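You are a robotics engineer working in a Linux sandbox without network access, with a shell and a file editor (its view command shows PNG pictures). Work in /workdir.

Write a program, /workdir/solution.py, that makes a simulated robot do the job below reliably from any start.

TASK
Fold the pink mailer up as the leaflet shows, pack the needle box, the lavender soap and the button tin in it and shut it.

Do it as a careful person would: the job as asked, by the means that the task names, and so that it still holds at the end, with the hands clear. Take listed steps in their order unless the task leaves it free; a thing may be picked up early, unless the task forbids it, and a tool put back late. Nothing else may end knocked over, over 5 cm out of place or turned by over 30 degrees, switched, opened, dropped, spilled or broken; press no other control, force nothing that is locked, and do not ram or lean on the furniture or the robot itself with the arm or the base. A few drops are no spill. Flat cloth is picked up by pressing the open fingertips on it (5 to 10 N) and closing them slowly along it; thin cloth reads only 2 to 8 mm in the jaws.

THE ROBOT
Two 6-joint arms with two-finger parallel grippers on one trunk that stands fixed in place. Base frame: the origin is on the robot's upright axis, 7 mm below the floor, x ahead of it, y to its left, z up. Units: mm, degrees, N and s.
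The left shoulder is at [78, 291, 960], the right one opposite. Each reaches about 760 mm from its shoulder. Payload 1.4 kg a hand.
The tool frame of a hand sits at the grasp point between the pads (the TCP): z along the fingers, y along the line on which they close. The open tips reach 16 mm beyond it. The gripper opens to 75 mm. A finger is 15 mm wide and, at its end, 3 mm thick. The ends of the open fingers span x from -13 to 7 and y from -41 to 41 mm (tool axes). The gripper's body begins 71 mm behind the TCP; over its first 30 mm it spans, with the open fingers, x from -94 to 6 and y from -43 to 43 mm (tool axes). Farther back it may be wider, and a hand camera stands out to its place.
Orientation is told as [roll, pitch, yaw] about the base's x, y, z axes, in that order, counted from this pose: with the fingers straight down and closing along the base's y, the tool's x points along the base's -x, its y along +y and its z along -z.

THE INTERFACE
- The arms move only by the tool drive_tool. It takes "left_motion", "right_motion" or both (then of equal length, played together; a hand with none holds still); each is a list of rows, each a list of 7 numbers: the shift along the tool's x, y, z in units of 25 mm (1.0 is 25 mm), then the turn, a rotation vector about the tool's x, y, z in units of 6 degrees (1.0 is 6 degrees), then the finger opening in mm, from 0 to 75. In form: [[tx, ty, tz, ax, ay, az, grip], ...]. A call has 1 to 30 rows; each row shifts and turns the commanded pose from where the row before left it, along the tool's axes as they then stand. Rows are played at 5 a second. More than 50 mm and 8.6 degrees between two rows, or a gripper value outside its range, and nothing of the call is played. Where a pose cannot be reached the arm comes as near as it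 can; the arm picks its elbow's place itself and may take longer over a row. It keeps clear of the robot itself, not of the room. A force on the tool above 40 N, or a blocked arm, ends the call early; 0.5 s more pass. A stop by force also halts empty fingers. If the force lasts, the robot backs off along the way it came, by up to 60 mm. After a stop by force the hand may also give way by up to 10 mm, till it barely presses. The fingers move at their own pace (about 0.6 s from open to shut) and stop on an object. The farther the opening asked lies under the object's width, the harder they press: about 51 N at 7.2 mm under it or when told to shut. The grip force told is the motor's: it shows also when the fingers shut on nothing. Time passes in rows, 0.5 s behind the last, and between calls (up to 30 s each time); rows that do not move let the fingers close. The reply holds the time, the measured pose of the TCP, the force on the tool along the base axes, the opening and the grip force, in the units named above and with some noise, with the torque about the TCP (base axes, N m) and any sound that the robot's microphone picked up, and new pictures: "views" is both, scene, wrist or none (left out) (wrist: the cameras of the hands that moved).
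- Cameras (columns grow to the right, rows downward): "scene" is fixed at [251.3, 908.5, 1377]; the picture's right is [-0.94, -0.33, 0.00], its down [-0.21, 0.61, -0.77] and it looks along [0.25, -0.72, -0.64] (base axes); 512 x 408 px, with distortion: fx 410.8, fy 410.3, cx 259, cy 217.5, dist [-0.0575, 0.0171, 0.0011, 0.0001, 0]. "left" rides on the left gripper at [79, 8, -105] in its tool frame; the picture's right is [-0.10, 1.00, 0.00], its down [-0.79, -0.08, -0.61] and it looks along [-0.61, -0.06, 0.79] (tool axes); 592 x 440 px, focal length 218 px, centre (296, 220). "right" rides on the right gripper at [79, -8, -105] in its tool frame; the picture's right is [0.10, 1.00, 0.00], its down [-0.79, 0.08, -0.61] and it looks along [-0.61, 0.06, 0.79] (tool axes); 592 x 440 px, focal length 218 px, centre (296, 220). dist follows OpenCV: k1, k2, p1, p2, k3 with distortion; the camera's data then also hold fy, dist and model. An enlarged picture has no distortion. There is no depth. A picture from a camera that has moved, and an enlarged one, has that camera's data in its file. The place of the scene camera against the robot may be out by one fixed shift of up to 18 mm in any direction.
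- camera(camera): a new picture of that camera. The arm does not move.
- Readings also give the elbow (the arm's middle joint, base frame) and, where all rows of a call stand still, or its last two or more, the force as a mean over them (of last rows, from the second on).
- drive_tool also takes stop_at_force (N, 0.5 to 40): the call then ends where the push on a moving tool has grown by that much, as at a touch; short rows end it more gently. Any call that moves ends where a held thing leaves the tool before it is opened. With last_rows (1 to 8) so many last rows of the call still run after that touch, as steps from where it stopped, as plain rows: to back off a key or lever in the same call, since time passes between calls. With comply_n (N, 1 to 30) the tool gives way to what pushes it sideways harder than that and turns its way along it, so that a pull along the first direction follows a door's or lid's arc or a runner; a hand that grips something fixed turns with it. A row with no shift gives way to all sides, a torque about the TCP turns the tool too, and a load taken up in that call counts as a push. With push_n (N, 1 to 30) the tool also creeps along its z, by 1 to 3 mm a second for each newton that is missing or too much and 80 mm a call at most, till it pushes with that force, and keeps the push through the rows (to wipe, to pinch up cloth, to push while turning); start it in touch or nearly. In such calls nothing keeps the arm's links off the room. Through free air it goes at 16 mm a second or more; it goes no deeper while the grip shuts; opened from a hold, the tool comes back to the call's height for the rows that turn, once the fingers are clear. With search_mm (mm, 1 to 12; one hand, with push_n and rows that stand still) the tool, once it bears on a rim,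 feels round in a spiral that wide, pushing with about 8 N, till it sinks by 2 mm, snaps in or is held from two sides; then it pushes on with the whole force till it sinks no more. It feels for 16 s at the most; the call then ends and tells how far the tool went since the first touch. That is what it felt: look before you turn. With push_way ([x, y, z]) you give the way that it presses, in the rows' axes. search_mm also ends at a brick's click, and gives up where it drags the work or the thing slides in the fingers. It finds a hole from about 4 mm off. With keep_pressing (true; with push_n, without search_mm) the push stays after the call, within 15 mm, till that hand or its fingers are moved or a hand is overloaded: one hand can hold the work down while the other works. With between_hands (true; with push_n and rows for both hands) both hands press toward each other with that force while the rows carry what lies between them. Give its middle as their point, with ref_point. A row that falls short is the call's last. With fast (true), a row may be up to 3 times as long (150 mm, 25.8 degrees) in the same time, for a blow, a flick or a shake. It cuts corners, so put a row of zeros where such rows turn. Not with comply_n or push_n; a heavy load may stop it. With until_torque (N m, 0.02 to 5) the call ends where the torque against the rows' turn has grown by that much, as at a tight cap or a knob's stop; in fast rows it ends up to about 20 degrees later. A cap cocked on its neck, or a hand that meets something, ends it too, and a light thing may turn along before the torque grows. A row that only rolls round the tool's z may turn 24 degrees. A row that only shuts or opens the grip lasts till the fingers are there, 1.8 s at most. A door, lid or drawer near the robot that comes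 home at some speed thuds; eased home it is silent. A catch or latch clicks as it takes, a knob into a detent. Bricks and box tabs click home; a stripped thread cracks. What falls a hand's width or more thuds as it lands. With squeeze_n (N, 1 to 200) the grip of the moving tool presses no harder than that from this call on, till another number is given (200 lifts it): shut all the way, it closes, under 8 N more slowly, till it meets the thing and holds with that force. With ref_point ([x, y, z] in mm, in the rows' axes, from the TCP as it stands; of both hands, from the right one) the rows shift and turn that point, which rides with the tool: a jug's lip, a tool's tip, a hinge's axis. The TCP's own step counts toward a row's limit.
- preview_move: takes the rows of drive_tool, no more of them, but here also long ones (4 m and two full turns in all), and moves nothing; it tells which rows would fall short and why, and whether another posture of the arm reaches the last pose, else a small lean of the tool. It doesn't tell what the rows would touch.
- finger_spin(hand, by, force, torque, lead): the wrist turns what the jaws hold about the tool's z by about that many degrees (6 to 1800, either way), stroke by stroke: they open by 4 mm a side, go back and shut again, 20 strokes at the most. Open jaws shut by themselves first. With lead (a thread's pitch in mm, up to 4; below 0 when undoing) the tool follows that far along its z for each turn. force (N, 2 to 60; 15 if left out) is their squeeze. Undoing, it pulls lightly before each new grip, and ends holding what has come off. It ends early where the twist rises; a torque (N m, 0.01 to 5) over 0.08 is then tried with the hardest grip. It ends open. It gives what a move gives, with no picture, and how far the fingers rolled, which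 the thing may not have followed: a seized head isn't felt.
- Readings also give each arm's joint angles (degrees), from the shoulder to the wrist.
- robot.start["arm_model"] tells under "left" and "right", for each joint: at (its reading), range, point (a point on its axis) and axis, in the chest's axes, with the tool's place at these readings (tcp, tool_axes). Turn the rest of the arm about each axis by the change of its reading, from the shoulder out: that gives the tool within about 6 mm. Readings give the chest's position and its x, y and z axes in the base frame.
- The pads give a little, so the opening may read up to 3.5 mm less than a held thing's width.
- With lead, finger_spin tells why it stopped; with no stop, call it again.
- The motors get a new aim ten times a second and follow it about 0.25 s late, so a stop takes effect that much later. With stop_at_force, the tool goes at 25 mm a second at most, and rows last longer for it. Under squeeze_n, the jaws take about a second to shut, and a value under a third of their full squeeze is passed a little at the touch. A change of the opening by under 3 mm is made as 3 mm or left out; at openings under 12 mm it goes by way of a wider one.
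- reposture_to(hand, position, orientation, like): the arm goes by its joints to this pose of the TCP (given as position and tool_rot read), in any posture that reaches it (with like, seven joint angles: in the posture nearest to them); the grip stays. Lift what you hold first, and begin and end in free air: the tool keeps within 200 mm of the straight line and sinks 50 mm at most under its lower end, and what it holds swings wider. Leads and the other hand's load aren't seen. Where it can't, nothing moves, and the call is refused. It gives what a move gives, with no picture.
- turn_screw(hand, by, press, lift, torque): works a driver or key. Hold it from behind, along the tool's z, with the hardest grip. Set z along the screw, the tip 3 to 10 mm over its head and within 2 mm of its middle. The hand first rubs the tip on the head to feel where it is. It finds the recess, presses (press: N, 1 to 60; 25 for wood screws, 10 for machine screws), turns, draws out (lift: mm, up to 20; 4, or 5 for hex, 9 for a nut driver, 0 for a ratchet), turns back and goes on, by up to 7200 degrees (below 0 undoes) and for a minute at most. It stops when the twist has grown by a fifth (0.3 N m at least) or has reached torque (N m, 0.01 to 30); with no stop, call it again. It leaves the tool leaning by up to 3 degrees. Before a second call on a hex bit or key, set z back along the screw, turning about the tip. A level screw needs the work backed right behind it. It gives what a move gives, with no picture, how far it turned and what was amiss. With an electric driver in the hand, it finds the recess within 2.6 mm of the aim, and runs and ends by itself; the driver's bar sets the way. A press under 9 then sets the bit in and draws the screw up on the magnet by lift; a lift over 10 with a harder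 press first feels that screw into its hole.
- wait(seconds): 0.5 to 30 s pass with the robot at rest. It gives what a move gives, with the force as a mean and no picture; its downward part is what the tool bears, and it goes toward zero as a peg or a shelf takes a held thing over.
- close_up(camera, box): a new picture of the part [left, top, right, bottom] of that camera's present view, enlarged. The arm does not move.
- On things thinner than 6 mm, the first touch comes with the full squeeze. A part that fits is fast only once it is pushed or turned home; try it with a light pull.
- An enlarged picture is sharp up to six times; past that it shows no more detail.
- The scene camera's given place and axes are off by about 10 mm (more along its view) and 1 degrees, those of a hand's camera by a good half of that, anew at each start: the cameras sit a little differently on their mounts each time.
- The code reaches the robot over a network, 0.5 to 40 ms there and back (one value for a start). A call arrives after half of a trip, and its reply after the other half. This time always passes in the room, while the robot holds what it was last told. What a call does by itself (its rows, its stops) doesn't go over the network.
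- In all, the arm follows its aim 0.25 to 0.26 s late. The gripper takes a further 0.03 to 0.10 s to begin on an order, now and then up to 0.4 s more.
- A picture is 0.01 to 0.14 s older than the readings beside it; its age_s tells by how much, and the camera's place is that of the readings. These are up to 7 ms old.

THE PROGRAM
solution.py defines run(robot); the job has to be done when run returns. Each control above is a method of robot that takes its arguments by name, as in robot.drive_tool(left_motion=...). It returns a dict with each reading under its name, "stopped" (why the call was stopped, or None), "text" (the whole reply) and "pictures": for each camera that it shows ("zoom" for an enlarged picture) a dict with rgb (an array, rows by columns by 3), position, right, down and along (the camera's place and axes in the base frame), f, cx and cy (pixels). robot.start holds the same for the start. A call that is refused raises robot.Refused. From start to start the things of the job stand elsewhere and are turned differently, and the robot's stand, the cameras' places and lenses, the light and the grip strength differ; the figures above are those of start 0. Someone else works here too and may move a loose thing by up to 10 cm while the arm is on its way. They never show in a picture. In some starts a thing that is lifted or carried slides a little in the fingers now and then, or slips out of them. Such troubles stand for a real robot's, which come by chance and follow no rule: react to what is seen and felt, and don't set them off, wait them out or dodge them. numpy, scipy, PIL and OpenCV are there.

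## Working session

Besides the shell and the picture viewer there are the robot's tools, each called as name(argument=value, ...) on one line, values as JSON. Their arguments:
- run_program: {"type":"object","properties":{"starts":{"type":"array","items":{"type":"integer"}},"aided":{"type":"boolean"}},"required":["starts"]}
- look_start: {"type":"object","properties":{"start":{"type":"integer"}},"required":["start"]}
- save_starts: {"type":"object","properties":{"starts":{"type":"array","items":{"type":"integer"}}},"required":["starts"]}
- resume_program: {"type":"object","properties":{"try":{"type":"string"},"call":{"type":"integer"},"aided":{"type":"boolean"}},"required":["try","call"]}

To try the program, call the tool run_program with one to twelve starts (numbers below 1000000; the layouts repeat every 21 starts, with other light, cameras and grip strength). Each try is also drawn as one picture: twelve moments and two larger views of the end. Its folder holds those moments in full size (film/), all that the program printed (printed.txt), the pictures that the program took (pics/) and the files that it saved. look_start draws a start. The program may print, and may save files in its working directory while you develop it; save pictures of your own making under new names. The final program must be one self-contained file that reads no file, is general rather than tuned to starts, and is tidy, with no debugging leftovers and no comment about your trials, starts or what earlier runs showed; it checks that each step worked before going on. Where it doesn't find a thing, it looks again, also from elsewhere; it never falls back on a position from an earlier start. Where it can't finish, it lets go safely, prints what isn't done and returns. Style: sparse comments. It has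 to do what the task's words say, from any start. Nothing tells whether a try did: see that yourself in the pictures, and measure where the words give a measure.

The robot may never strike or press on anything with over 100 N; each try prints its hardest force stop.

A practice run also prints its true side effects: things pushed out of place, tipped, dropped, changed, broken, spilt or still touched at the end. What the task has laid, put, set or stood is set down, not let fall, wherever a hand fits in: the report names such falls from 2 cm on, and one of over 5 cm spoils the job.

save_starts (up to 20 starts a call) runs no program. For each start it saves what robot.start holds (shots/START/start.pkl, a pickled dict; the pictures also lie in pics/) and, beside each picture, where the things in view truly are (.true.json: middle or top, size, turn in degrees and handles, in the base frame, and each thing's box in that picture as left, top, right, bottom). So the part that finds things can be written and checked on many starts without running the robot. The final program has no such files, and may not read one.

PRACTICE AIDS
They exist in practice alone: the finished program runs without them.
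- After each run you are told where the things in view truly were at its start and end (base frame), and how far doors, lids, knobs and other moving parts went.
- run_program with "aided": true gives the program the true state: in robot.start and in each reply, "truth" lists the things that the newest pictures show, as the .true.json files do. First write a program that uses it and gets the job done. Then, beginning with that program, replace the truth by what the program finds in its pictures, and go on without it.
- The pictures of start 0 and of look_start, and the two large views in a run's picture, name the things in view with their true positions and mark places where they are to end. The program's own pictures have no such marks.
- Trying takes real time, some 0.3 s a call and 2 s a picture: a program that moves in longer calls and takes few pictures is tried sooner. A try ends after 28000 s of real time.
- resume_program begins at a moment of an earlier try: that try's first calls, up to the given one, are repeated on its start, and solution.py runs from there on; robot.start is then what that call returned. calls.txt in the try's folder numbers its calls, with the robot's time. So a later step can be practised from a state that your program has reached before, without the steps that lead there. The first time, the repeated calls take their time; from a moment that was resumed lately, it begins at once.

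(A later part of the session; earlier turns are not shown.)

```bash
cd /workdir && ls runs/121_start44/pics | grep png | wc -l; ls runs/121_start44/pics | grep png | tr '\n' ' ' | cut -c1-3000; ls runs/121_start44/film; cat mont.py
```

```text
195
000_left.png 000_right.png 000_scene.png 001_scene.png 002_left.png 003_right.png 005_scene.png 006_scene.png 008_left.png 011_left.png 014_left.png 017_left.png 021_right.png 023_right.png 027_right.png 030_right.png 035_right.png 038_right.png 042_right.png 054_left.png 055_right.png 056_zoom.png 060_scene.png 062_left.png 065_left.png 067_left.png 070_left.png 072_left.png 075_left.png 077_left.png 080_left.png 082_left.png 088_right.png 090_right.png 093_right.png 095_right.png 097_right.png 099_right.png 102_right.png 104_right.png 106_right.png 110_right.png 113_right.png 115_right.png 133_left.png 134_right.png 135_zoom.png 155_left.png 156_right.png 157_zoom.png 183_left.png 184_right.png 185_zoom.png 195_left.png 196_right.png 197_zoom.png 207_left.png 208_right.png 209_zoom.png 219_left.png 220_right.png 221_zoom.png 243_left.png 244_right.png 245_zoom.png 255_left.png 256_right.png 257_zoom.png 278_left.png 279_right.png 280_zoom.png 289_left.png 290_right.png 291_zoom.png 314_left.png 315_right.png 316_zoom.png 338_left.png 339_right.png 340_zoom.png 360_left.png 361_right.png 362_zoom.png 382_left.png 383_right.png 384_zoom.png 398_left.png 399_right.png 400_zoom.png 420_left.png 421_right.png 422_zoom.png 455_left.png 456_right.png 457_zoom.png 469_left.png 470_right.png 471_zoom.png 491_left.png 492_right.png 493_zoom.png 519_left.png 520_right.png 521_zoom.png 524_left.png 525_right.png 526_zoom.png 529_left.png 530_right.png 531_zoom.png 535_left.png 536_right.png 537_zoom.png 540_left.png 541_right.png 542_zoom.png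 546_right.png 557_right.png 564_right.png 567_left.png 568_right.png 569_zoom.png 572_left.png 573_right.png 574_zoom.png 577_left.png 578_right.png 579_zoom.png 583_left.png 584_right.png 585_zoom.png 589_left.png 590_right.png 591_zoom.png 595_left.png 596_right.png 597_zoom.png 606_left.png 607_right.png 608_zoom.png 613_left.png 623_left.png 624_right.png 625_zoom.png 630_right.png 640_right.png 647_right.png 650_left.png 651_right.png 652_zoom.png 655_left.png 656_right.png 657_zoom.png 661_left.png 662_right.png 663_zoom.png 666_left.png 667_right.png 668_zoom.png 671_left.png 672_right.png 673_zoom.png 680_left.png 681_right.png 682_zoom.png 685_left.png 686_right.png 687_zoom.png 694_left.png 695_right.png 696_zoom.png 700_left.png 701_right.png 702_zoom.png 713_left.png 714_right.png 715_zoom.png 719_left.png 720_right.png 721_zoom.png 731_left.png 732_right.png 733_zoom.png 737_left.png 738_right.png 739_zoom.png 748_left.png 749_right.png 750_zoom.png 754_left.png 755_right.png 756_zoom.png 767_left.png 768_right.png 769_zoom.png 
00_0s.png
01_44s.png
02_93s.png
03_154s.png
04_259s.png
05_425s.png
06_606s.png
07_845s.png
08_1060s.png
09_1308s.png
10_1530s.png
11_1849s.png
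import sys
from PIL import Image
def mont(files,out,cols=3,scale=1.0):
    ims=[Image.open(f).convert('RGB') for f in files]
    w=max(i.width for i in ims);h=max(i.height for i in ims)
    rows=(len(ims)+cols-1)//cols
    W=Image.new('RGB',(w*cols,h*rows))
    for k,i in enumerate(ims): W.paste(i,(w*(k%cols),h*(k//cols)))
    if scale!=1: W=W.resize((int(W.width*scale),int(W.height*scale)),Image.LANCZOS)
    W.save(out)
if __name__=='__main__':
    mont(sys.argv[4:],sys.argv[1],int(sys.argv[2]),float(sys.argv[3]))
```

```bash
cd /workdir && P=runs/121_start44/pics; python3 - <<'E'
import cv2,numpy as np
P='/workdir/runs/121_start44/pics/'
ims=[]
for n in (209,221,245,257,280,291,316,340,362,384,400,422,457,471,493,521):
    im=cv2.resize(cv2.imread(f'{P}{n:03d}_zoom.png'),(360,300));cv2.putText(im,str(n),(5,20),0,.7,(0,0,255),2);ims.append(im)
cv2.imwrite('/workdir/v/a.png',np.vstack([np.hstack(ims[i:i+4]) for i in range(0,16,4)]))
E
```

```text
(no output)
```

View /workdir/v/a.png

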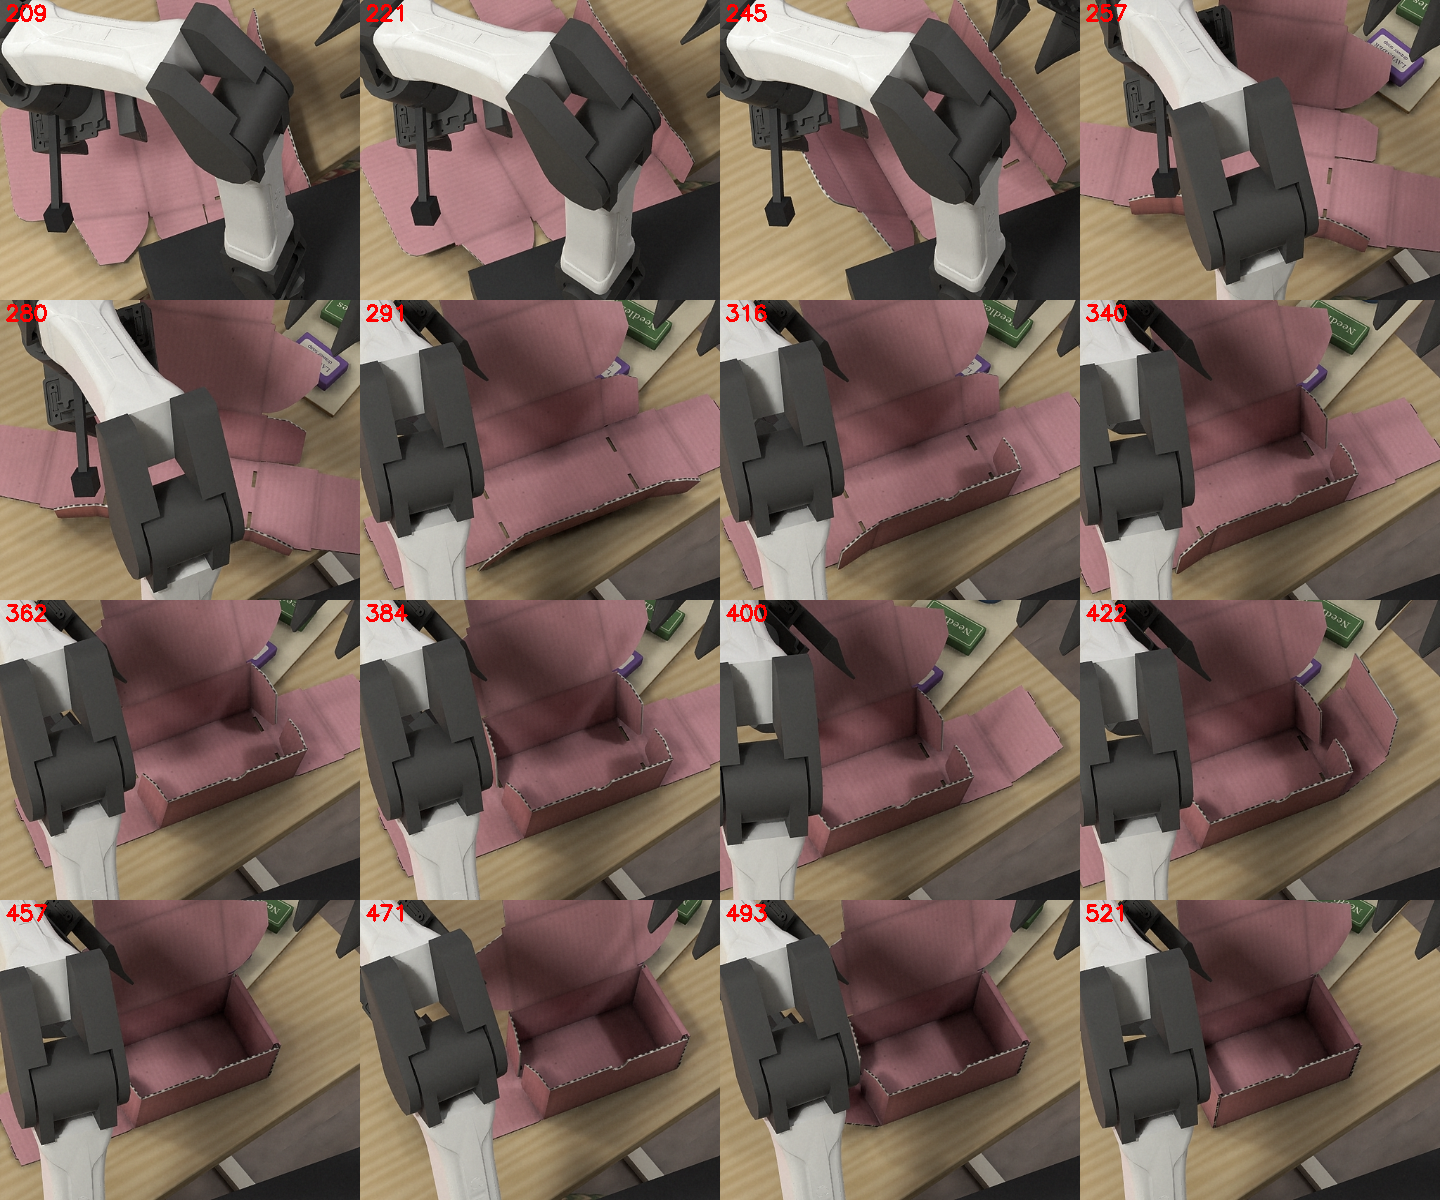

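```bash
cd /workdir && cat > exp/zv.py <<'E'
import cv2,numpy as np,sys,glob
run,kind,lo,hi=sys.argv[1],sys.argv[2],int(sys.argv[3]),int(sys.argv[4])
fs=sorted((int(f.split('/')[-1].split('_')[0]),f) for k in kind.split(',') for f in glob.glob(f'/workdir/runs/{run}/pics/*_{k}.png'))
ims=[]
for n,f in fs:
    if lo<=n<=hi:
        im=cv2.resize(cv2.imread(f),(360,290));cv2.putText(im,str(n),(5,20),0,.7,(0,0,255),2);ims.append(im)
ims=ims[:20]
while len(ims)%4: ims.append(ims[0]*0)
cv2.imwrite('/workdir/v/a.png',np.vstack([np.hstack(ims[i:i+4]) for i in range(0,len(ims),4)]))
E
for s in 47 77; do ls runs/121_start$s/pics | grep zoom.png | sed 's/_zoom.png//' | sort -n | tail -28 | tr '\n' ' '; echo; cat runs/121_start$s/printed.txt; done; cat src/70_job.py | sed -n '255,469p'
```

```text
591 616 621 647 652 676 699 711 732 749 762 785 797 815 833 857 872 877 882 892 903 915 936 944 953 963 972 981 
Stopped: tuck_in keeps failing. Not done: shutting the mailer
796 805 835 840 845 851 874 885 908 933 949 963 983 994 1013 1031 1053 1077 1100 1112 1137 1152 1165 1178 1192 1207 1221 1235 
Stopped: press_lid keeps failing. Not done: shutting the mailer
            raise Trouble(f'the {thing.name} is not where it was')
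        print('  off', (thing.middle - grasp['at'] - 5 * Z).round(), round(thing.yaw - yaw), end=' ')  # DEBUG
        points = [dict(over, options=over['axes'][None], wish=lambda _: 0), dict(grasp, at=thing.middle + 18 * Z),
                  dict(grasp, at=thing.middle - 5 * Z, steady=200), *onward]
        return self.planner.stroke(arm, points)[1] if thing.round or abs(sin(thing.yaw - yaw)) < 0.15 else None

    def put_in(self, arm, thing, over, near, grasp, above, down):
        self.rig.move(arm, near, grasp)
        self.rig.settle(arm)
        self.rig.move(arm, dict(grip=0, rows=7), dict(over, grip=0), squeeze_n=20)
        self.snap(arm, 'held', thing)  # DEBUG
        self.carry(arm, thing, above)
        self.set_down(arm, thing, above, down, above['axes'] @ grasp['axes'].T)

    def carry(self, arm, thing, point):
        """Take a thing to a point; if there is no way, it is set down where it has got to."""
        for _ in range(4):
            thing.middle = vec(*arm.tip[:2], self.table.height + 12)
            if abs(arm.width + 1.5 - thing.size[1]) > 5:
                raise Trouble(f'the {thing.name} is not in the fingers')
            if np.linalg.norm(arm.aim[0] - point['at']) < 1:
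                return
            arm.load = thing.size[0] / 2 + 8
            with contextlib.suppress(Trouble):
                self.approach(arm, dict(point, grip=0))
            arm.load = 0
        self.rig.move(arm, dict(at=thing.middle - 8 * Z, step=5), stop_at_force=10)
        raise Trouble(f'there is no way for the {thing.name}')

    def set_down(self, arm, thing, above, down, turned):
        """Set a thing into its slot, as the hand's own camera sees both."""
        self.snap(arm, 'above', thing)  # DEBUG
        view, across = self.rig.view(arm), above['axes'][:, 1]
        thing.middle = due = arm.tip + 5 * turned[:, 2]
        locate(thing, [view], 30, turned)
        slip = np.cross(across, np.cross(thing.middle - due, across))
        drift = fitted([view], self.mailer, [1.5] * len(CREASES)).at(*thing.slot, 0) - self.mailer.at(*thing.slot, 0)
        print('slip', (slip @ self.mailer.axes).round(), 'drift', (drift @ self.mailer.axes).round(), end=' ')  # DEBUG
        down = dict(down, at=down['at'] + (np.clip(drift, -7, 7) - slip) * [1, 1, 0])
        self.rig.move(arm, dict(down, at=0.75 * down['at'] + 0.25 * above['at'], grip=0))
        self.rig.settle(arm)
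        self.rig.move(arm, dict(down, grip=0, step=6), dict(rows=2), dict(down, rows=4))
        self.rig.move(arm, dict(at=above['at'], step=14))
        self.snap(arm, 'after', thing)  # DEBUG
        thing.middle = self.mailer.at(*thing.slot, 10)
        if not outlines_of(thing, self.rig.view(arm), 30):
            raise Trouble(f'the {thing.name} is not seen in the mailer')

    def pack(self, thing):
        def recipe(mailer):
            foot, tilt = mailer.at(*thing.slot, CARD / 2), mailer.way(0, -thing.slot[0] / 3)
            return [carrying(mailer, thing, yaw, foot, mailer.yaw + flip + 90 * (not thing.round), tilt)
                    for yaw in (range(0, 180, 30) if thing.round else [thing.yaw]) for flip in (0, 180)], ()

        self.find(thing)
        for _ in range(2):
            if not self.mailer.contains(thing.middle):
                arm, path = self.prepare(recipe, [(400, -20, -90), (380, 250, -70)], 17)
                if path := self.take_aim(arm, thing, *path):
                    self.put_in(arm, thing, *path)
        thing.packed = self.mailer.contains(thing.middle)
        self.look()

    def fold_tuck(self):
        def recipe(mailer):
            shapes = [mailer.folded({'tuck': angle}) for angle in (*angles(mailer['tuck'], 115, 25), 115, 85)]
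            return ([leading(shapes, ('tuck', (s * 64, 286), (s, 0.5)), ease=40) for s in (-1, 1)],
                    ridge_pins(mailer) + wall_grips(mailer, (-1, 1)))

        arm, path = self.prepare(recipe, vec(430, 40, -105))
        self.guide(arm, path[1:], squeeze_n=50)
        self.look({'tuck': 58})

    def start_wing(self, side):
        def recipe(mailer):
            shapes = [mailer.folded({wing: angle}) for angle in (*angles(mailer[wing], 98, 25), 98, 70)]
            return [leading(shapes, (wing, (side * 134, 197), (side, 0.4)), 36, steady=100, ease=45)], wall_grips(mailer, [-side])

        wing = 'wing', side
        arm, path = self.prepare(recipe, vec(420, 20 + side * 40, -89 - side * 17))
        self.guide(arm, path[1:], squeeze_n=30)
        self.look({wing: 50})

    def fold_wing(self, side):
        arm, path = self.prepare(lambda mailer: ([forking(mailer, side)], wall_grips(mailer, [-side])),
                                 vec(420, 20 + side * 40, -89 - side * 17))
        self.guide(arm, path[1:], squeeze_n=30)
        self.look({('wing', side): 91})

    def raise_lid(self):
        def recipe(mailer):
            shapes = [mailer.folded({'lid': angle}) for angle in angles(mailer['lid'], 22, 14)]
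            return [shoving(shapes, ('lid', (s * 87, 222), (s, 0)), 2.5, reach=34) for s in (-1, 1)], ridge_pins(mailer)

        self.arrange(lambda mailer: lid_tucking(mailer.folded({'lid': 6})), SQUARE, 40)
        self.shove(*self.prepare(recipe, SQUARE, 45), 2)
        self.look({'lid': 6})

    def tuck_in(self):
        arm, path = self.prepare(lid_tucking, SQUARE, HARD)
        self.guide(arm, path[1:-2], squeeze_n=30)
        self.let_go()
        self.guide(arm, path[-2:])
        self.rig.move(arm, dict(push=0 * Z, rows=3), dict(at=arm.aim[0] - 70 * arm.aim[1][:, 2]))
        self.look({'lid': 88, 'tuck': 92})
        if self.mailer['lid'] >= 72:
            self.press_lid()

    def press_lid(self):
        """Press the lid's front home, and feel how high it then lies against the lid's back."""
        def recipe(mailer):
            shapes = [mailer.folded({'lid': angle, 'tuck': 180 - angle}) for angle in angles(min(mailer['lid'], 85), 90)]
            front, back = poking(shapes, 'lid', (0, 220), 6), poking(shapes[-1:] * 2, 'lid', (0, 145), 6)
            return [[dict(point, wish=upright, steady=900) for point in (*front, front[0], *back, back[0])]], ()

        arm, path = self.prepare(recipe, SQUARE)
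        self.guide(arm, path[1:-5] + [dict(push=-min(11 + 4 * self.failures, 21) * Z, rows=8)])
        again = [dict(push=-4 * unit(arm.push), rows=4), dict(push=arm.push, rows=6)] * min(self.failures, 3)
        self.rig.move(arm, *again, dict(push=0 * Z, rows=3), dict(path[-6], rows=3))
        front = arm.tip[2]
        self.rig.move(arm, dict(push=0 * Z), *path[-5:-2], dict(path[-2], rows=3))
        felt = 90 - np.degrees((front - arm.tip[2]) / 75)
        print('felt', round(felt, 1), end=' ')  # DEBUG
        self.rig.move(arm, dict(push=0 * Z), path[-1])
        self.look({'lid': felt, 'tuck': 180 - felt})
        if self.mailer['lid'] > 81:
            self.mailer['lid'] = felt

    def to_do(self):
        """The steps that the mailer's present state calls for, the most urgent first."""
        mailer = self.mailer
        if not (mailer.rolled(1) or mailer.rolled(-1)):
            if mailer['back'] < 25 and mailer['back'] + mailer['lid'] < 9:
                yield self.start_lid,
            if mailer['front'] < 11:
                yield self.start_front,
            if mailer['front'] < (74 if mailer['back'] < 25 else 62):
                yield self.fold_front,
            if mailer['back'] < 54:
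                yield self.stand_lid if mailer['back'] + mailer['lid'] < 38 else self.fold_back,
        for side, wall in itertools.product((1, -1), ('front', 'back')):
            if mailer[wall + ' ear', side] < 60:
                yield self.fold_ear, wall, side
        for side in 1, -1:
            if sum(mailer[crease] for crease in side_panels(side)[:3]) < 15:
                yield self.start_side, side
            if not mailer.rolled(side):
                if mailer['top', side] + mailer['inner', side] > 95:
                    yield self.open_side, side
                yield self.raise_side if min(mailer['outer', side] + 8, mailer['top', side] + mailer['inner', side]) < 40 else self.roll_side, side
        for thing in self.table.things:
            if not thing.packed:
                yield self.pack, thing
        if mailer['tuck'] < 42:
            yield self.fold_tuck,
        for side in 1, -1:
            if mailer['wing', side] < 80:
                yield self.start_wing if mailer['wing', side] < 35 else self.fold_wing, side
        if mailer['lid'] < 87:
            yield self.raise_lid if mailer['lid'] < -8 else self.tuck_in if mailer['lid'] < 72 else self.press_lid,

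    def undone(self):
        return (['folding the mailer up'] * (not (self.mailer.rolled(1) and self.mailer.rolled(-1)))
                + [f'packing the {thing.name}' for thing in self.table.things if not thing.packed] + ['shutting the mailer'])

    def work(self):
        attempts = collections.Counter()
        while task := next(self.to_do(), None):
            self.failures = attempts[task]
            self.planner.caution *= bool(self.failures)
            attempts[task] += 1
            if self.failures > 5:
                raise Trouble(f'{task[0].__name__} keeps failing')
            print('>>', task[0].__name__, *[getattr(x, 'name', x) for x in task[1:]], end=' ')  # DEBUG
            self.attempt(*task)


def lid_prying(mailer):
    shapes = [mailer.folded({'lid': angle}) for angle in (0, 1, 16, 32, 48)]
    return [prying(shapes, ('tuck', (u, 307.5), (0, 1)), 8.5) for u in (-40, 40)], pins(mailer, FLOOR_SPOTS, 26)


def lid_tucking(mailer):
    lid, tuck = mailer['lid'], mailer['tuck']
    points = [tucking(mailer, max(lid, least), angle, force=force) for least, angle, force in (
        (11, 76, 2), (14, 92, 3), (18, 108, 3), (24, 120, 3), (36, 123, 3), (46, 125, 3), (55, 125, 3), (63, 122, 3))]
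    return [[tucking(mailer, lid, tuck, 22), tucking(mailer, lid, tuck), *points,
             *[lowering(mailer, *values) for values in ((65, 14, 68), (78, 8, 75), (90, 8, 75))]]], ridge_pins(mailer)


def set_up(rig, count, blank=None):
    """Survey the place round the flat blank with some pictures from each hand; returns the job."""
    for _ in range(3):
        try:
            return Job(rig, *survey(rig, blank or discover(rig), things_to_pack(), count))
        except Trouble as trouble:
            blank, last = None, trouble
            print('TROUBLE', trouble)  # DEBUG
    raise last


def run(robot):
    rig, job = Rig(robot), None
    try:
        job = set_up(rig, 4)
        job.note_survey()  # DEBUG
        job.bring_near()
        job = set_up(rig, 9, job.mailer)
        job.note_survey()  # DEBUG
        job.work()
        print('The mailer is folded, packed and shut.')
    except (Trouble, robot.Refused) as trouble:
        print(f'Stopped: {trouble}. Not done:', ', '.join(job.undone()) if job else 'the whole job')
    if job:
        job.finish()
```

```bash
cd /workdir && python3 exp/zv.py 121_start47 zoom 749 990
```

```text
(no output)
```

View /workdir/v/a.png

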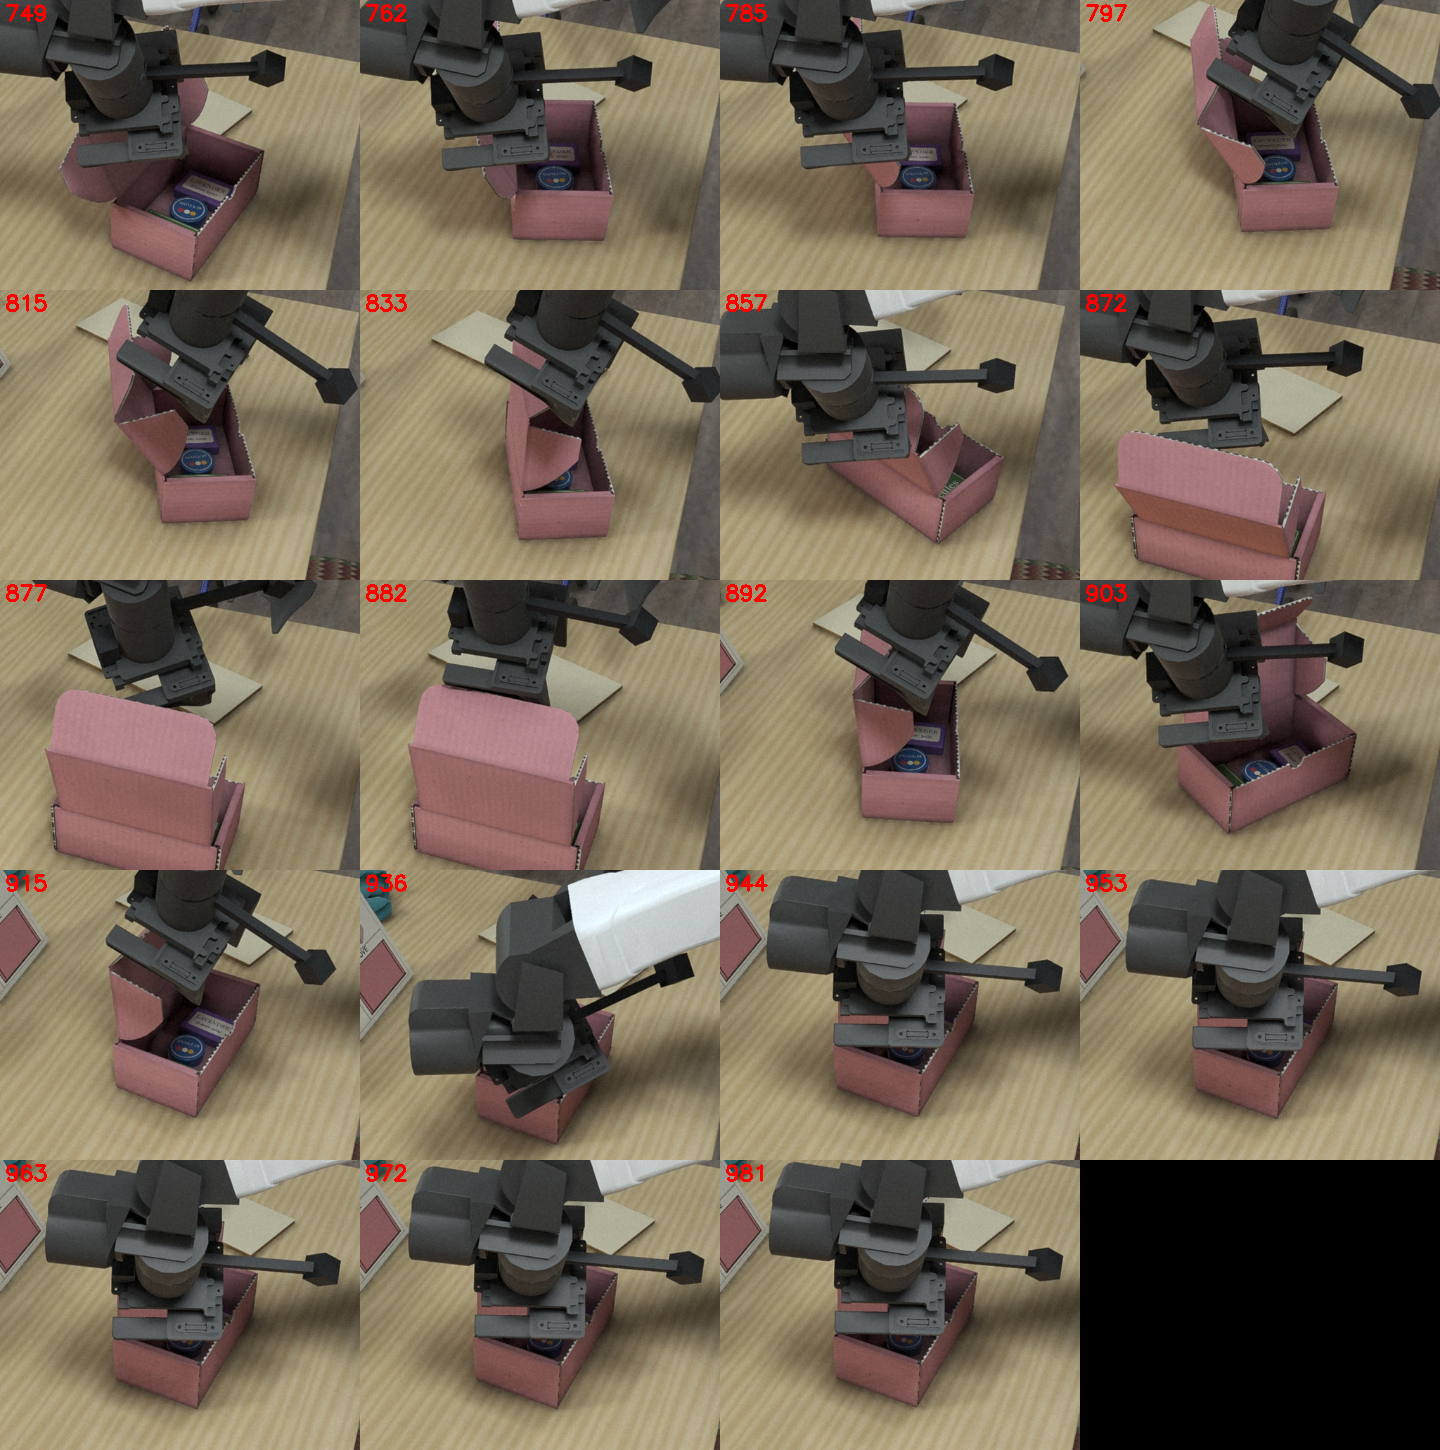

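```bash
cd /workdir && awk 'NR>=833+0 {printf "%s:%s%s ", $1,$2,substr($4,1,3)}' runs/121_start47/calls.txt | cut -c1-3500; echo; cat src/20_arm.py
```

```text
833:2040.5dri 834:2041.2dri 835:2047.5dri 836:2048.7dri 837:2050.8dri 838:2053.1dri 839:2059.4dri 840:2059.4cam 841:2059.4cam 842:2059.4clo 843:2071.6dri 844:2072.3dri 845:2073.2dri 846:2078.6dri 847:2079.7dri 848:2081.6dri 849:2084.1dri 850:2089.1dri 851:2089.1cam 852:2089.1cam 853:2089.2clo 854:2100.2dri 855:2101.1dri 856:2109.3dri 857:2110.5dri 858:2111.4dri 859:2112.5dri 860:2114.6dri 861:2116.0dri 862:2117.3dri 863:2118.7dri 864:2119.4dri 865:2120.9dri 866:2122.4dri 867:2123.5dri 868:2125.1dri 869:2131.8dri 870:2134.1dri 871:2137.2dri 872:2137.2cam 873:2137.2cam 874:2137.2clo 875:2146.0dri 876:2147.7dri 877:2149.0dri 878:2151.2dri 879:2152.9dri 880:2152.9cam 881:2152.9cam 882:2152.9clo 883:2160.3dri 884:2162.0dri 885:2163.3dri 886:2165.1dri 887:2166.8dri 888:2168.5dri 889:2168.5cam 890:2168.6cam 891:2168.6clo 892:2176.3dri 893:2178.0dri 894:2179.3dri 895:2181.0dri 896:2183.0dri 897:2184.7dri 898:2184.7cam 899:2184.7cam 900:2184.7clo 901:2191.9dri 902:2193.6dri 903:2194.9dri 904:2196.7dri 905:2198.4dri 906:2200.1dri 907:2200.1cam 908:2200.2cam 909:2200.2clo 910:2207.3dri 911:2209.1dri 912:2210.4dri 913:2212.1dri 914:2213.8dri 915:2215.6dri 916:2215.6cam 917:2215.6cam 918:2215.6clo 919:2218.7dri 920:2222.5dri 

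# ---------------------------------------------------------------- arms

STIFFNESS = vec(80, 80, 80, 10, 10, 10)
TYPICAL_LAG, GEAR_LOSS = vec(0.37, 0.65, 0.6, 0.52, 0.7, 0.6), 0.16
TIP_MARKS = np.array([[3.0, -38.7, 14.5], [3.0, 38.7, 14.5]])


class Arm:
    """One arm. Its poses are true poses of the fingertips: joint offsets and friction are made up for."""

    def __init__(self, side, reply):
        self.side = side
        self.offsets = np.zeros(6)
        self.mount = np.zeros(6)
        self.lag, self.sag = TYPICAL_LAG.copy(), np.zeros(6)
        self.read(reply)
        self.grip, self.spot, self.load, self.unsure = 75, 0 * Z, 0, False
        self.restart()

    def read(self, reply):
        axes = Rotation.from_euler('xyz', reply[self.side + '_tool_rot'], degrees=True).as_matrix() @ DOWN
        self.reading = np.array(reply[self.side + '_position'], float) + axes @ TIP, axes
        self.q = solve(self.side, *self.reading)[0]
        self.felt = np.array(reply[self.side + '_contact_force'], float)
        self.width = float(reply[self.side + '_width'])

    def restart(self):
        self.command = self.reading
        self.aim = self.pose
        self.push, self.way, self.trim = np.zeros(3), np.zeros(6), np.zeros(6)

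    @property
    def pose(self):
        return chain(self.side, self.q + self.offsets)[:2]

    @property
    def tip(self):
        return self.pose[0]

    def pressing(self, way):
        """How hard the fingertips press one way, from how far they stand off their aim."""
        levers = torques(self.side, self.q, way)
        return self.push @ way + (self.aim[0] - self.tip) @ way / max(1000 * levers @ (levers / STIFFNESS), 4)

    def joints_for(self, tip, axes):
        q, slack = solve(self.side, tip, axes)
        q = q - self.offsets
        return q, np.minimum(slack + 2, np.minimum(q - JOINT_LOW, JOINT_HIGH - q).min(-1))

    def slack(self, tip, axes):
        return self.joints_for(tip, axes)[1]

    def plan(self, path):
        """One state for each row along waypoints that may name at, axes, push, spot, grip, evenly, step and rows."""
        (tip, axes), push, grip, way, trim = self.aim, self.push, self.grip, self.way, self.trim
        last, spot, states = self.joints_for(tip, axes)[0], self.spot, []
        for point in path:
            shift, swing = point.get('at', tip) - tip, turn_of(axes.T @ point.get('axes', axes))
            more, opening, spot = point.get('push', push) - push, point.get('grip', grip), point.get('spot', spot)
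            count = int(np.ceil(max(point.get('rows', 1), np.linalg.norm(shift) / point.get('step', 25),
                                    np.linalg.norm(swing) / 7.5)))
            for grip in np.linspace(grip if 'evenly' in point else opening, opening, count + 1)[1:]:
                tip, axes, push = tip + shift / count, axes @ turn(swing / count), push + more / count
                q, slack = self.joints_for(tip, axes)
                way = np.clip(way + (q - last) / 0.12, -1, 1)
                trim, last = trim * np.exp(-abs(q - last) / 2), q
                loads = torques(self.side, q, push, spot), own_weight(self.side, q)
                press, weight = np.degrees(loads / STIFFNESS)
                target = q + (self.lag + GEAR_LOSS * abs(press + weight)) * way + self.sag + trim + press
                if slack < 0:
                    raise Trouble(f'the {self.side} hand does not reach {tip.round()}')
                target = np.clip(target, np.maximum(JOINT_LOW + 0.7, [-180, -180, 20, -180, -180, -180]),
                                 JOINT_HIGH - 0.7)
                states.append(dict(command=chain(self.side, target)[:2], aim=(tip, axes),
                                   push=push, grip=grip, spot=spot, way=way, trim=trim))
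        return states

    def nudge(self):
        """Lean on the joints that stuck short of the aim."""
        error = self.joints_for(*self.aim)[0] - self.q
        off = abs(error) > vec(0.08, 0.08, 0.1, 0.15, 0.2, 0.5)
        leaning = np.sign(error) * self.way > 0.9
        self.trim = np.where(off, np.where(leaning, np.clip(self.trim + 0.7 * error, -1, 1), 0), self.trim)
        self.way = np.where(off, np.sign(error), self.way)


def row_toward(start, end):
    """The longest allowed row from one commanded pose toward another, and the pose that it ends in."""
    tcp, axes = start[0] - start[1] @ TIP, start[1]
    shift, swing = end[0] - end[1] @ TIP - tcp, turn_of(axes.T @ end[1])
    count = int(max(np.linalg.norm(shift) / 49, np.linalg.norm(swing) / 8.4)) + 1
    row = [*(axes.T @ shift / count / 25).tolist(), *(swing / count / 6).tolist()]
    axes = axes @ turn(swing / count)
    return row, end if count == 1 else (tcp + shift / count + axes @ TIP, axes)


class Rig:
    """The robot: both arms and the cameras."""

    def __init__(self, robot):
        self.robot = robot
        self.robot = robot if isinstance(robot, Spy) else Spy(robot)  # DEBUG
        self.left, self.right = self.arms = Arm('left', robot.start), Arm('right', robot.start)
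        self.scene_mount = np.zeros(6)
        self.reply, self.clicks = robot.start, 0

    def other(self, arm):
        return self.right if arm is self.left else self.left

    def take(self, reply):
        self.reply = reply
        self.clicks += str(reply.get('heard')).count('click')
        for arm in self.arms:
            arm.read(reply)

    def move(self, arm, *path, **options):
        self.move_together({arm: path}, **options)

    def move_together(self, paths, **options):
        plans = {arm: arm.plan(path) for arm, path in paths.items()}
        due, length = 0, max(len(plan) for plan in plans.values())
        while due < length:
            motion, numbers = {arm.side + '_motion': [] for arm in plans}, []
            while due < length and len(numbers) < 30:
                states = [plan[min(due, len(plan) - 1)] for plan in plans.values()]
                for arm, state in zip(plans, states):
                    row, command = row_toward(arm.command, state['command'])
                    motion[arm.side + '_motion'].append(row + [float(state['grip'])])
                    vars(arm).update(state, command=command)
                numbers.append(due)
                due += all(arm.command is state['command'] for arm, state in zip(plans, states))
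            self.take(self.robot.drive_tool(**motion, **options))
            stop = self.reply['stopped']
            hitch = stop or ''.join(self.reply[key] for key in self.reply if 'out of reach' in key)
            card_slid = 'left the tool' in hitch and not any(arm.load for arm in plans)
            for arm in (self.arms if stop else plans if hitch else ()):
                arm.command, arm.unsure = arm.reading, True
                if not card_slid:
                    arm.restart()
            if card_slid:
                due = numbers[min(int(re.search(r'row (\d+)|$', hitch)[1] or 30), len(numbers)) - 1]
                plans = {arm: plans.get(arm) or arm.plan([{}]) for arm in self.arms}
            elif hitch:
                raise Trouble(hitch)

    def confirm(self, arm):
        """A stop changes the robot's commanded pose: set it to a known one again."""
        if arm.unsure:
            tip, axes = arm.command
            angles = Rotation.from_matrix(axes @ DOWN).as_euler('xyz', degrees=True)
            with contextlib.suppress(self.robot.Refused):
                self.take(self.robot.reposture_to(hand=arm.side, position=(tip - axes @ TIP).tolist(),
                                                  orientation=angles.tolist()))
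                arm.unsure = False

    def settle(self, arm, within=1.2, tries=3):
        for _ in range(tries):
            if np.linalg.norm(arm.tip - arm.aim[0]) < within or np.linalg.norm(arm.felt) > 16:
                return
            arm.nudge()
            self.move(arm, {})

    def view(self, arm=None, box=None):
        """A new picture from a hand's camera, or else from the scene camera."""
        name = arm.side if arm else 'scene'
        if box is None:
            picture = self.robot.camera(camera=name)['pictures'][name]
        else:
            picture = self.robot.close_up(camera=name, box=[int(edge) for edge in box])['pictures']['zoom']
        return View(picture, self, arm)
```

```bash
cd /workdir && cat src/45_plan.py
```

```text
# ---------------------------------------------------------------- keeping clear

def hand_balls():
    """Balls that fill the shut hand: place from the fingertips, radius, finger (-1, 0, 1) and room wanted."""
    balls = []
    for finger in (-1, 1):
        for back, radius, across in ((3, 1.5, [0]), (6, 1.7, [-1]), (9, 2, [-2]), (13, 2.4, [-11, -4, 3]),
                                     (18, 2.8, [-18, -7, 3]), (25, 3.5, [-26, -12, 2]), (34, 5, [-34, -17, 1]),
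                                     (45, 7, [-42, -22, -1]), (58, 10, [-58, -32, -4]), (73, 12, [-79, -42, -5])):
            balls += [(x, finger * radius, -back, radius, finger, min(back * 0.2 - 0.5, 10)) for x in across]
    balls += [(x, y, -92, 14, 0, 10) for x in (-80, -55, -30, -5) for y in (-29, 0, 29)]
    balls += [(-42, 0, -back, 32, 0, 12) for back in (125, 155)]
    balls += [(x, 0, -128, 10, 0, 10) for x in (10, 30, 50)] + [(84, 0, -131, 23, 0, 10)]
    return np.array(balls, float)


def all_attitudes():
    leans = [turn(heading(around) * tilt) for tilt in range(0, 101, 10)
             for around in np.linspace(0, 360, max(4 * round(6.4 * sin(tilt) + 0.45), 1), endpoint=False)]
    return (np.array(leans)[:, None] @ DOWN @ spin(Z, np.arange(0, 360, 15))).reshape(-1, 3, 3)


def pinching(normal, play=(0,)):
    """Attitudes that close along a way, give or take some degrees of tilt."""
    first = np.roll(attitude(normal, Z + 0.001 * X), -1, 1)
    both = np.array([first, first @ spin(Z, 180)])
    return (both[:, None, None] @ spin(Y, np.arange(0, 360, 5))[:, None] @ spin(X, vec(*play))).reshape(-1, 3, 3)


HAND, PALM_EDGE = hand_balls(), vec(8, 0, -87)
BALL_RADIUS = np.r_[HAND[:, 3], 34, 40, 54, 52, 50, 48, 47, 47, 42, 42, 42, 50]
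BALL_ROOM = np.r_[HAND[:, 5], [14] * 12]
BALL_GROUPS = [24, 48, 62, 66, 68, 74]  # finger, finger, palm, camera, wrist, forearm, upper arm
BULKY, COARSE = BALL_RADIUS > 6, (BALL_RADIUS > 11) | (BALL_RADIUS < 1.6)
ATTITUDES = all_attitudes()
PLATE = vec(60, 0, 873), vec(125, 425, 22)


def balls(side, q, grip):
    tip, axes, joints = chain(side, q)
    hand = tip[..., None, :] + (HAND[:, :3] + np.outer(HAND[:, 4], Y) * grip / 2) @ np.swapaxes(axes, -1, -2)
    (shoulder, _), (elbow, across), (cuff, _), (wrist, motor) = joints[1:5]
    crook = elbow + 0.06 * (cuff - elbow) + 0.22 * np.cross(cuff - elbow, across)
    links = [wrist, wrist + 64 * motor, *np.linspace(crook, cuff, 6), *np.linspace(shoulder, elbow, 5)[1:]]
    return np.concatenate([hand, np.stack(links, -2)], -2)


def leaning(arm, q, push):
    """The posture to command for a push."""
    return q - arm.offsets + np.degrees(torques(arm.side, q, push) / STIFFNESS) * (1 + GEAR_LOSS)


def bodies(arm, q, grip, push=0 * Z):
    """An arm's balls as they truly lie and as they are commanded: the robot keeps these, too, clear of itself."""
    return balls(arm.side, np.array([q, leaning(arm, q, push)]), grip)


def sweep(arm, path):
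    """The arm's bodies along a path, with and without its pushes."""
    stances, commands = [], []
    for point in (point for point in path if 'alone' not in point):
        for push in 0 * Z, point.get('push', 0 * Z):
            command = leaning(arm, point['q'], push)
            if not commands or span(np.array(commands), command).min() > 4:
                commands.append(command)
                stances.append(bodies(arm, point['q'], point.get('grip', 20), push))
    return stances


def standing(arm):
    return sweep(arm, [dict(q=solve(arm.side, *arm.aim)[0], grip=arm.grip, push=arm.push)])


def jostling(own, others):
    """By how many mm an arm's bodies are too near to the robot's plate or to the other arm's."""
    own, radius, lacks = own[..., COARSE, :], BALL_RADIUS[COARSE], []
    for kind, room in enumerate((11, 19)):
        gaps = box_distance(own[kind], *PLATE) - 7 * kind
        for other in others:
            apart = distance.cdist(other[kind, COARSE], own[kind].reshape(-1, 3)) - radius[:, None]
            gaps = np.minimum(gaps, apart.min(0).reshape(gaps.shape))
        lacks.append((room + radius - gaps).max(-1))
    return np.maximum(*lacks) * 1.5


def entry(hold, axes):
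    """The pose from which a hand begins a hold that ends in some attitude."""
    axes = turn(hold.get('askew', 0 * Z)) @ axes
    return hold['first'] - 1.5 * hold.get('grip', 0) * axes[..., 2], axes


class Planner:
    """Finds postures and paths that keep the hands clear of the mailer, the table's things and each other."""

    def __init__(self, rig, table):
        self.rig, self.table = rig, table
        self.chance, self.caution = np.random.default_rng(0), 0

    def crowding(self, arm, q, grip, shapes, others, touch=(), least=0, push=0 * Z):
        """By how many mm each posture lacks the room it wants."""
        points, _ = own = bodies(arm, q, grip, push)
        gaps = np.minimum(points[..., 2] - self.table.height + 2, self.table.room(points))
        for shape in shapes:
            gaps = np.minimum(gaps, shape.distance(points, touch))
            if touch:
                gaps[..., BULKY] = np.minimum(gaps[..., BULKY], shape.distance(points[..., BULKY, :]) + 8)
        gaps[..., 0] -= arm.load
        return np.maximum((np.maximum(BALL_ROOM, least) + BALL_RADIUS - gaps).max(-1),
                          jostling(own, others) + 1.5 * least + self.caution)

    def hindrance(self, arm, q, grip, point, others):
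        """The cost of some postures at a stroke's point, from the room they lack and from how far they yield."""
        shapes = [] if 'hug' in point else [point['shape'], *point.get('later', ())]
        push = point.get('push', 0 * Z)
        lack = self.crowding(arm, q, grip, shapes, others, point.get('touch', ()), point.get('room', 0), push)
        if 'first' in point:
            entering = solve(arm.side, *entry(point, chain(arm.side, q)[1]))[0]
            lack = np.maximum(lack, jostling(bodies(arm, entering, grip), ()) - 10)
        command = leaning(arm, q, push)
        over = np.maximum(np.maximum(JOINT_LOW - command, command - JOINT_HIGH) + 2, 0).sum(1)
        return (span(command + arm.offsets, q) / 8) ** 2 + over ** 2 + np.maximum(lack, 0) ** 2 / 2

    def stroke(self, arm, points, others=(), limit=90):
        """Choose the hand's attitude at each point of a stroke; returns its cost and its waypoints.

        A point names at (a place, or a function of the attitudes) and the mailer's shape by then. It may
        name the attitudes allowed (options), a cost of them (wish) and the panels that the fingers may touch.
        """
        layers, grip = [], 0
        for point in points:
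            grip = point.get('grip', grip)
            axes = point.get('options', point['shape'].axes @ ATTITUDES)
            cost = point.get('wish', lambda _: 0)(axes) + np.zeros(len(axes))
            axes, cost = axes[cost < 25], cost[cost < 25]
            at = point['at'](axes) if callable(point['at']) else np.tile(point['at'], (len(axes), 1))
            q, slack = arm.joints_for(at, axes)
            q += arm.offsets
            if 'first' in point:
                slack = np.minimum(slack, arm.slack(*entry(point, axes)))
            cost += point.get('toll', 0) + 3 / np.maximum(slack - 2, 0.1) + (q[:, 4] / 75) ** 8 + ('wary' in point) * beyond(-slack, -9, 2.5)
            borne = (at[:, 2] > self.table.height + 5) | (self.table.inland(at) > 15)
            at, axes, q, cost = (values[borne & (slack > 3.5)] for values in (at, axes, q, cost))
            before = np.zeros(len(q), int)
            if layers:
                _, last_axes, last_q, last_cost, _ = layers[-1]
                last_axes = point.get('turned', np.eye(3)) @ last_axes
                change = 12 * point.get('steady', 1) * (3 - axes.reshape(-1, 9) @ last_axes.reshape(-1, 9).T)
                change += last_cost + 99 * (abs(q[:, 5:] - last_q[:, 5]) > point.get('roll', 70))
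                before, cost = change.argmin(1), cost + change.min(1)
            order, enough = np.argsort(cost), limit
            for first in range(0, len(order), 100):
                batch = order[first:first + 100]
                if cost[batch[0]] < enough:
                    cost[batch] += self.hindrance(arm, q[batch], grip, point, () if 'alone' in point else others)
                    enough = min(enough, cost[batch].min() + (0.01 if point is points[-1] else 20))
            if not (cost < enough).any():
                return np.inf, None
            layers.append([values[cost < enough] for values in (at, axes, q, cost, before)])
        path, index = [], layers[-1][3].argmin()
        for point, (at, axes, q, _, before) in zip(points[::-1], layers[::-1]):
            path.insert(0, dict(point, at=at[index], axes=axes[index], q=q[index]))
            index = before[index]
        return layers[-1][3].min(), path

    def route(self, arm, goal, mailer, grip=None):
        """Waypoints through free air from the arm's aim to a posture."""
        ends, others = np.array([solve(arm.side, *arm.aim)[0], goal]), standing(self.rig.other(arm))
        grip = arm.grip if grip is None else grip
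        tight = self.crowding(arm, ends, grip, [mailer], others, least=10)

        def free(a, b):
            q = np.linspace(a, b, int(span(a, b).max() / 1.6) + 2)
            allowed = np.maximum((tight + 1 - span(q[..., None, :], ends) / 2).max(-1), -3) + leeway
            return (self.crowding(arm, q, grip, [mailer], others, least=10) <= allowed).all(0)

        for leeway in 0, 7, 12:
            stops, trail = [ends[0]], self.connect(arm.side, ends, free)
            if trail:
                break
        else:
            raise Trouble('a hand finds no free way')
        while trail:
            reached = max(i for i, stop in enumerate(trail) if i == 0 or free(stops[-1], stop))
            stops, trail = stops + [trail[reached]], trail[reached + 1:]
        postures = np.vstack([np.linspace(a, b, int(span(a, b) / 6.5) + 2)[1:] for a, b in zip(stops, stops[1:])])
        tips, tools, _ = chain(arm.side, postures)
        steps = np.clip(tips[:, 2] - self.table.height, 6, 22 if arm.load else 45)
        return ([dict(grip=grip, rows=4)] * int(abs(grip - arm.grip) > 10)
                + [dict(at=at, axes=axes, step=step, push=0 * Z, grip=grip) for at, axes, step in zip(tips, tools, steps)])

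    def connect(self, side, ends, free):
        """Grow a tree of free moves from each end till they meet; returns the postures after the first."""
        trees = [[[end]] for end in ends]
        for growth in range(45):
            tips = [np.array([branch[-1] for branch in tree]) for tree in trees]
            gaps = span(tips[0][:, None], tips[1])
            lengths = gaps + span(tips[0], ends[0])[:, None] + span(tips[1], ends[1])
            order = np.argsort(lengths if growth < 3 else gaps * self.chance.uniform(0.4, 1, gaps.shape), axis=None)
            for first in range(0, min(len(order), 60 if growth < 3 else 12), 6):
                near, far = np.unravel_index(order[first:first + 6], gaps.shape)
                for i in np.nonzero(free(tips[0][near], tips[1][far]))[0]:
                    return trees[0][near[i]][1:] + trees[1][far[i]][::-1]
            for tree, nodes in zip(trees, tips):
                parents, grown = (lifts(nodes) if growth % 4 == 1 else self.sprouts(nodes, ends) if growth % 4
                                  else sidesteps(side, nodes, self.chance.integers(len(nodes))))
                tree += [tree[parents[i]] + [grown[i]] for i in np.nonzero(free(nodes[parents], grown))[0][:10]]
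        return None

    def sprouts(self, nodes, ends):
        lures = ends.mean(0) + [0, -15, 0, 0, 0, 0] + self.chance.normal(0, [25, 20, 25, 35, 35, 45], (25, 6))
        lures = np.clip(lures, np.maximum(JOINT_LOW + 6, [-180, -180, 35, -180, -180, -180]), JOINT_HIGH - 6)
        parents = span(lures[:, None], nodes).argmin(1)
        share = self.chance.uniform(4, 22, 25) / span(lures, nodes[parents])
        return parents, nodes[parents] + (lures - nodes[parents]) * np.minimum(share, 1)[:, None]


def sidesteps(side, nodes, parent):
    """Postures with the hand drawn back, raised or shifted from a node without being turned."""
    tip, axes, _ = chain(side, nodes[parent])
    shifts = [0 * Z, -50 * axes[:, 2], -100 * axes[:, 2], 45 * Z, 100 * Z,
              *[90 * heading(angle) + 20 * Z for angle in range(90, 271, 45)]]
    postures, slack = solve(side, tip + np.array(shifts), np.tile(axes, (len(shifts), 1, 1)))
    postures = postures[slack >= min(slack[0], 5)]
    return np.full(len(postures), parent), postures


def lifts(nodes):
    """Postures with the whole arm raised at the shoulder from the latest nodes."""
    parents = np.arange(len(nodes))[-10:]
    return parents, np.maximum(nodes[parents] - [0, 22, 0, 0, 0, 0], JOINT_LOW + 6)


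def span(a, b):
    """The length of a move between two postures, in weighted degrees."""
    return np.linalg.norm((a - b) * [1.3, 1.2, 1.1, 0.9, 0.9, 0.9], axis=-1)
```

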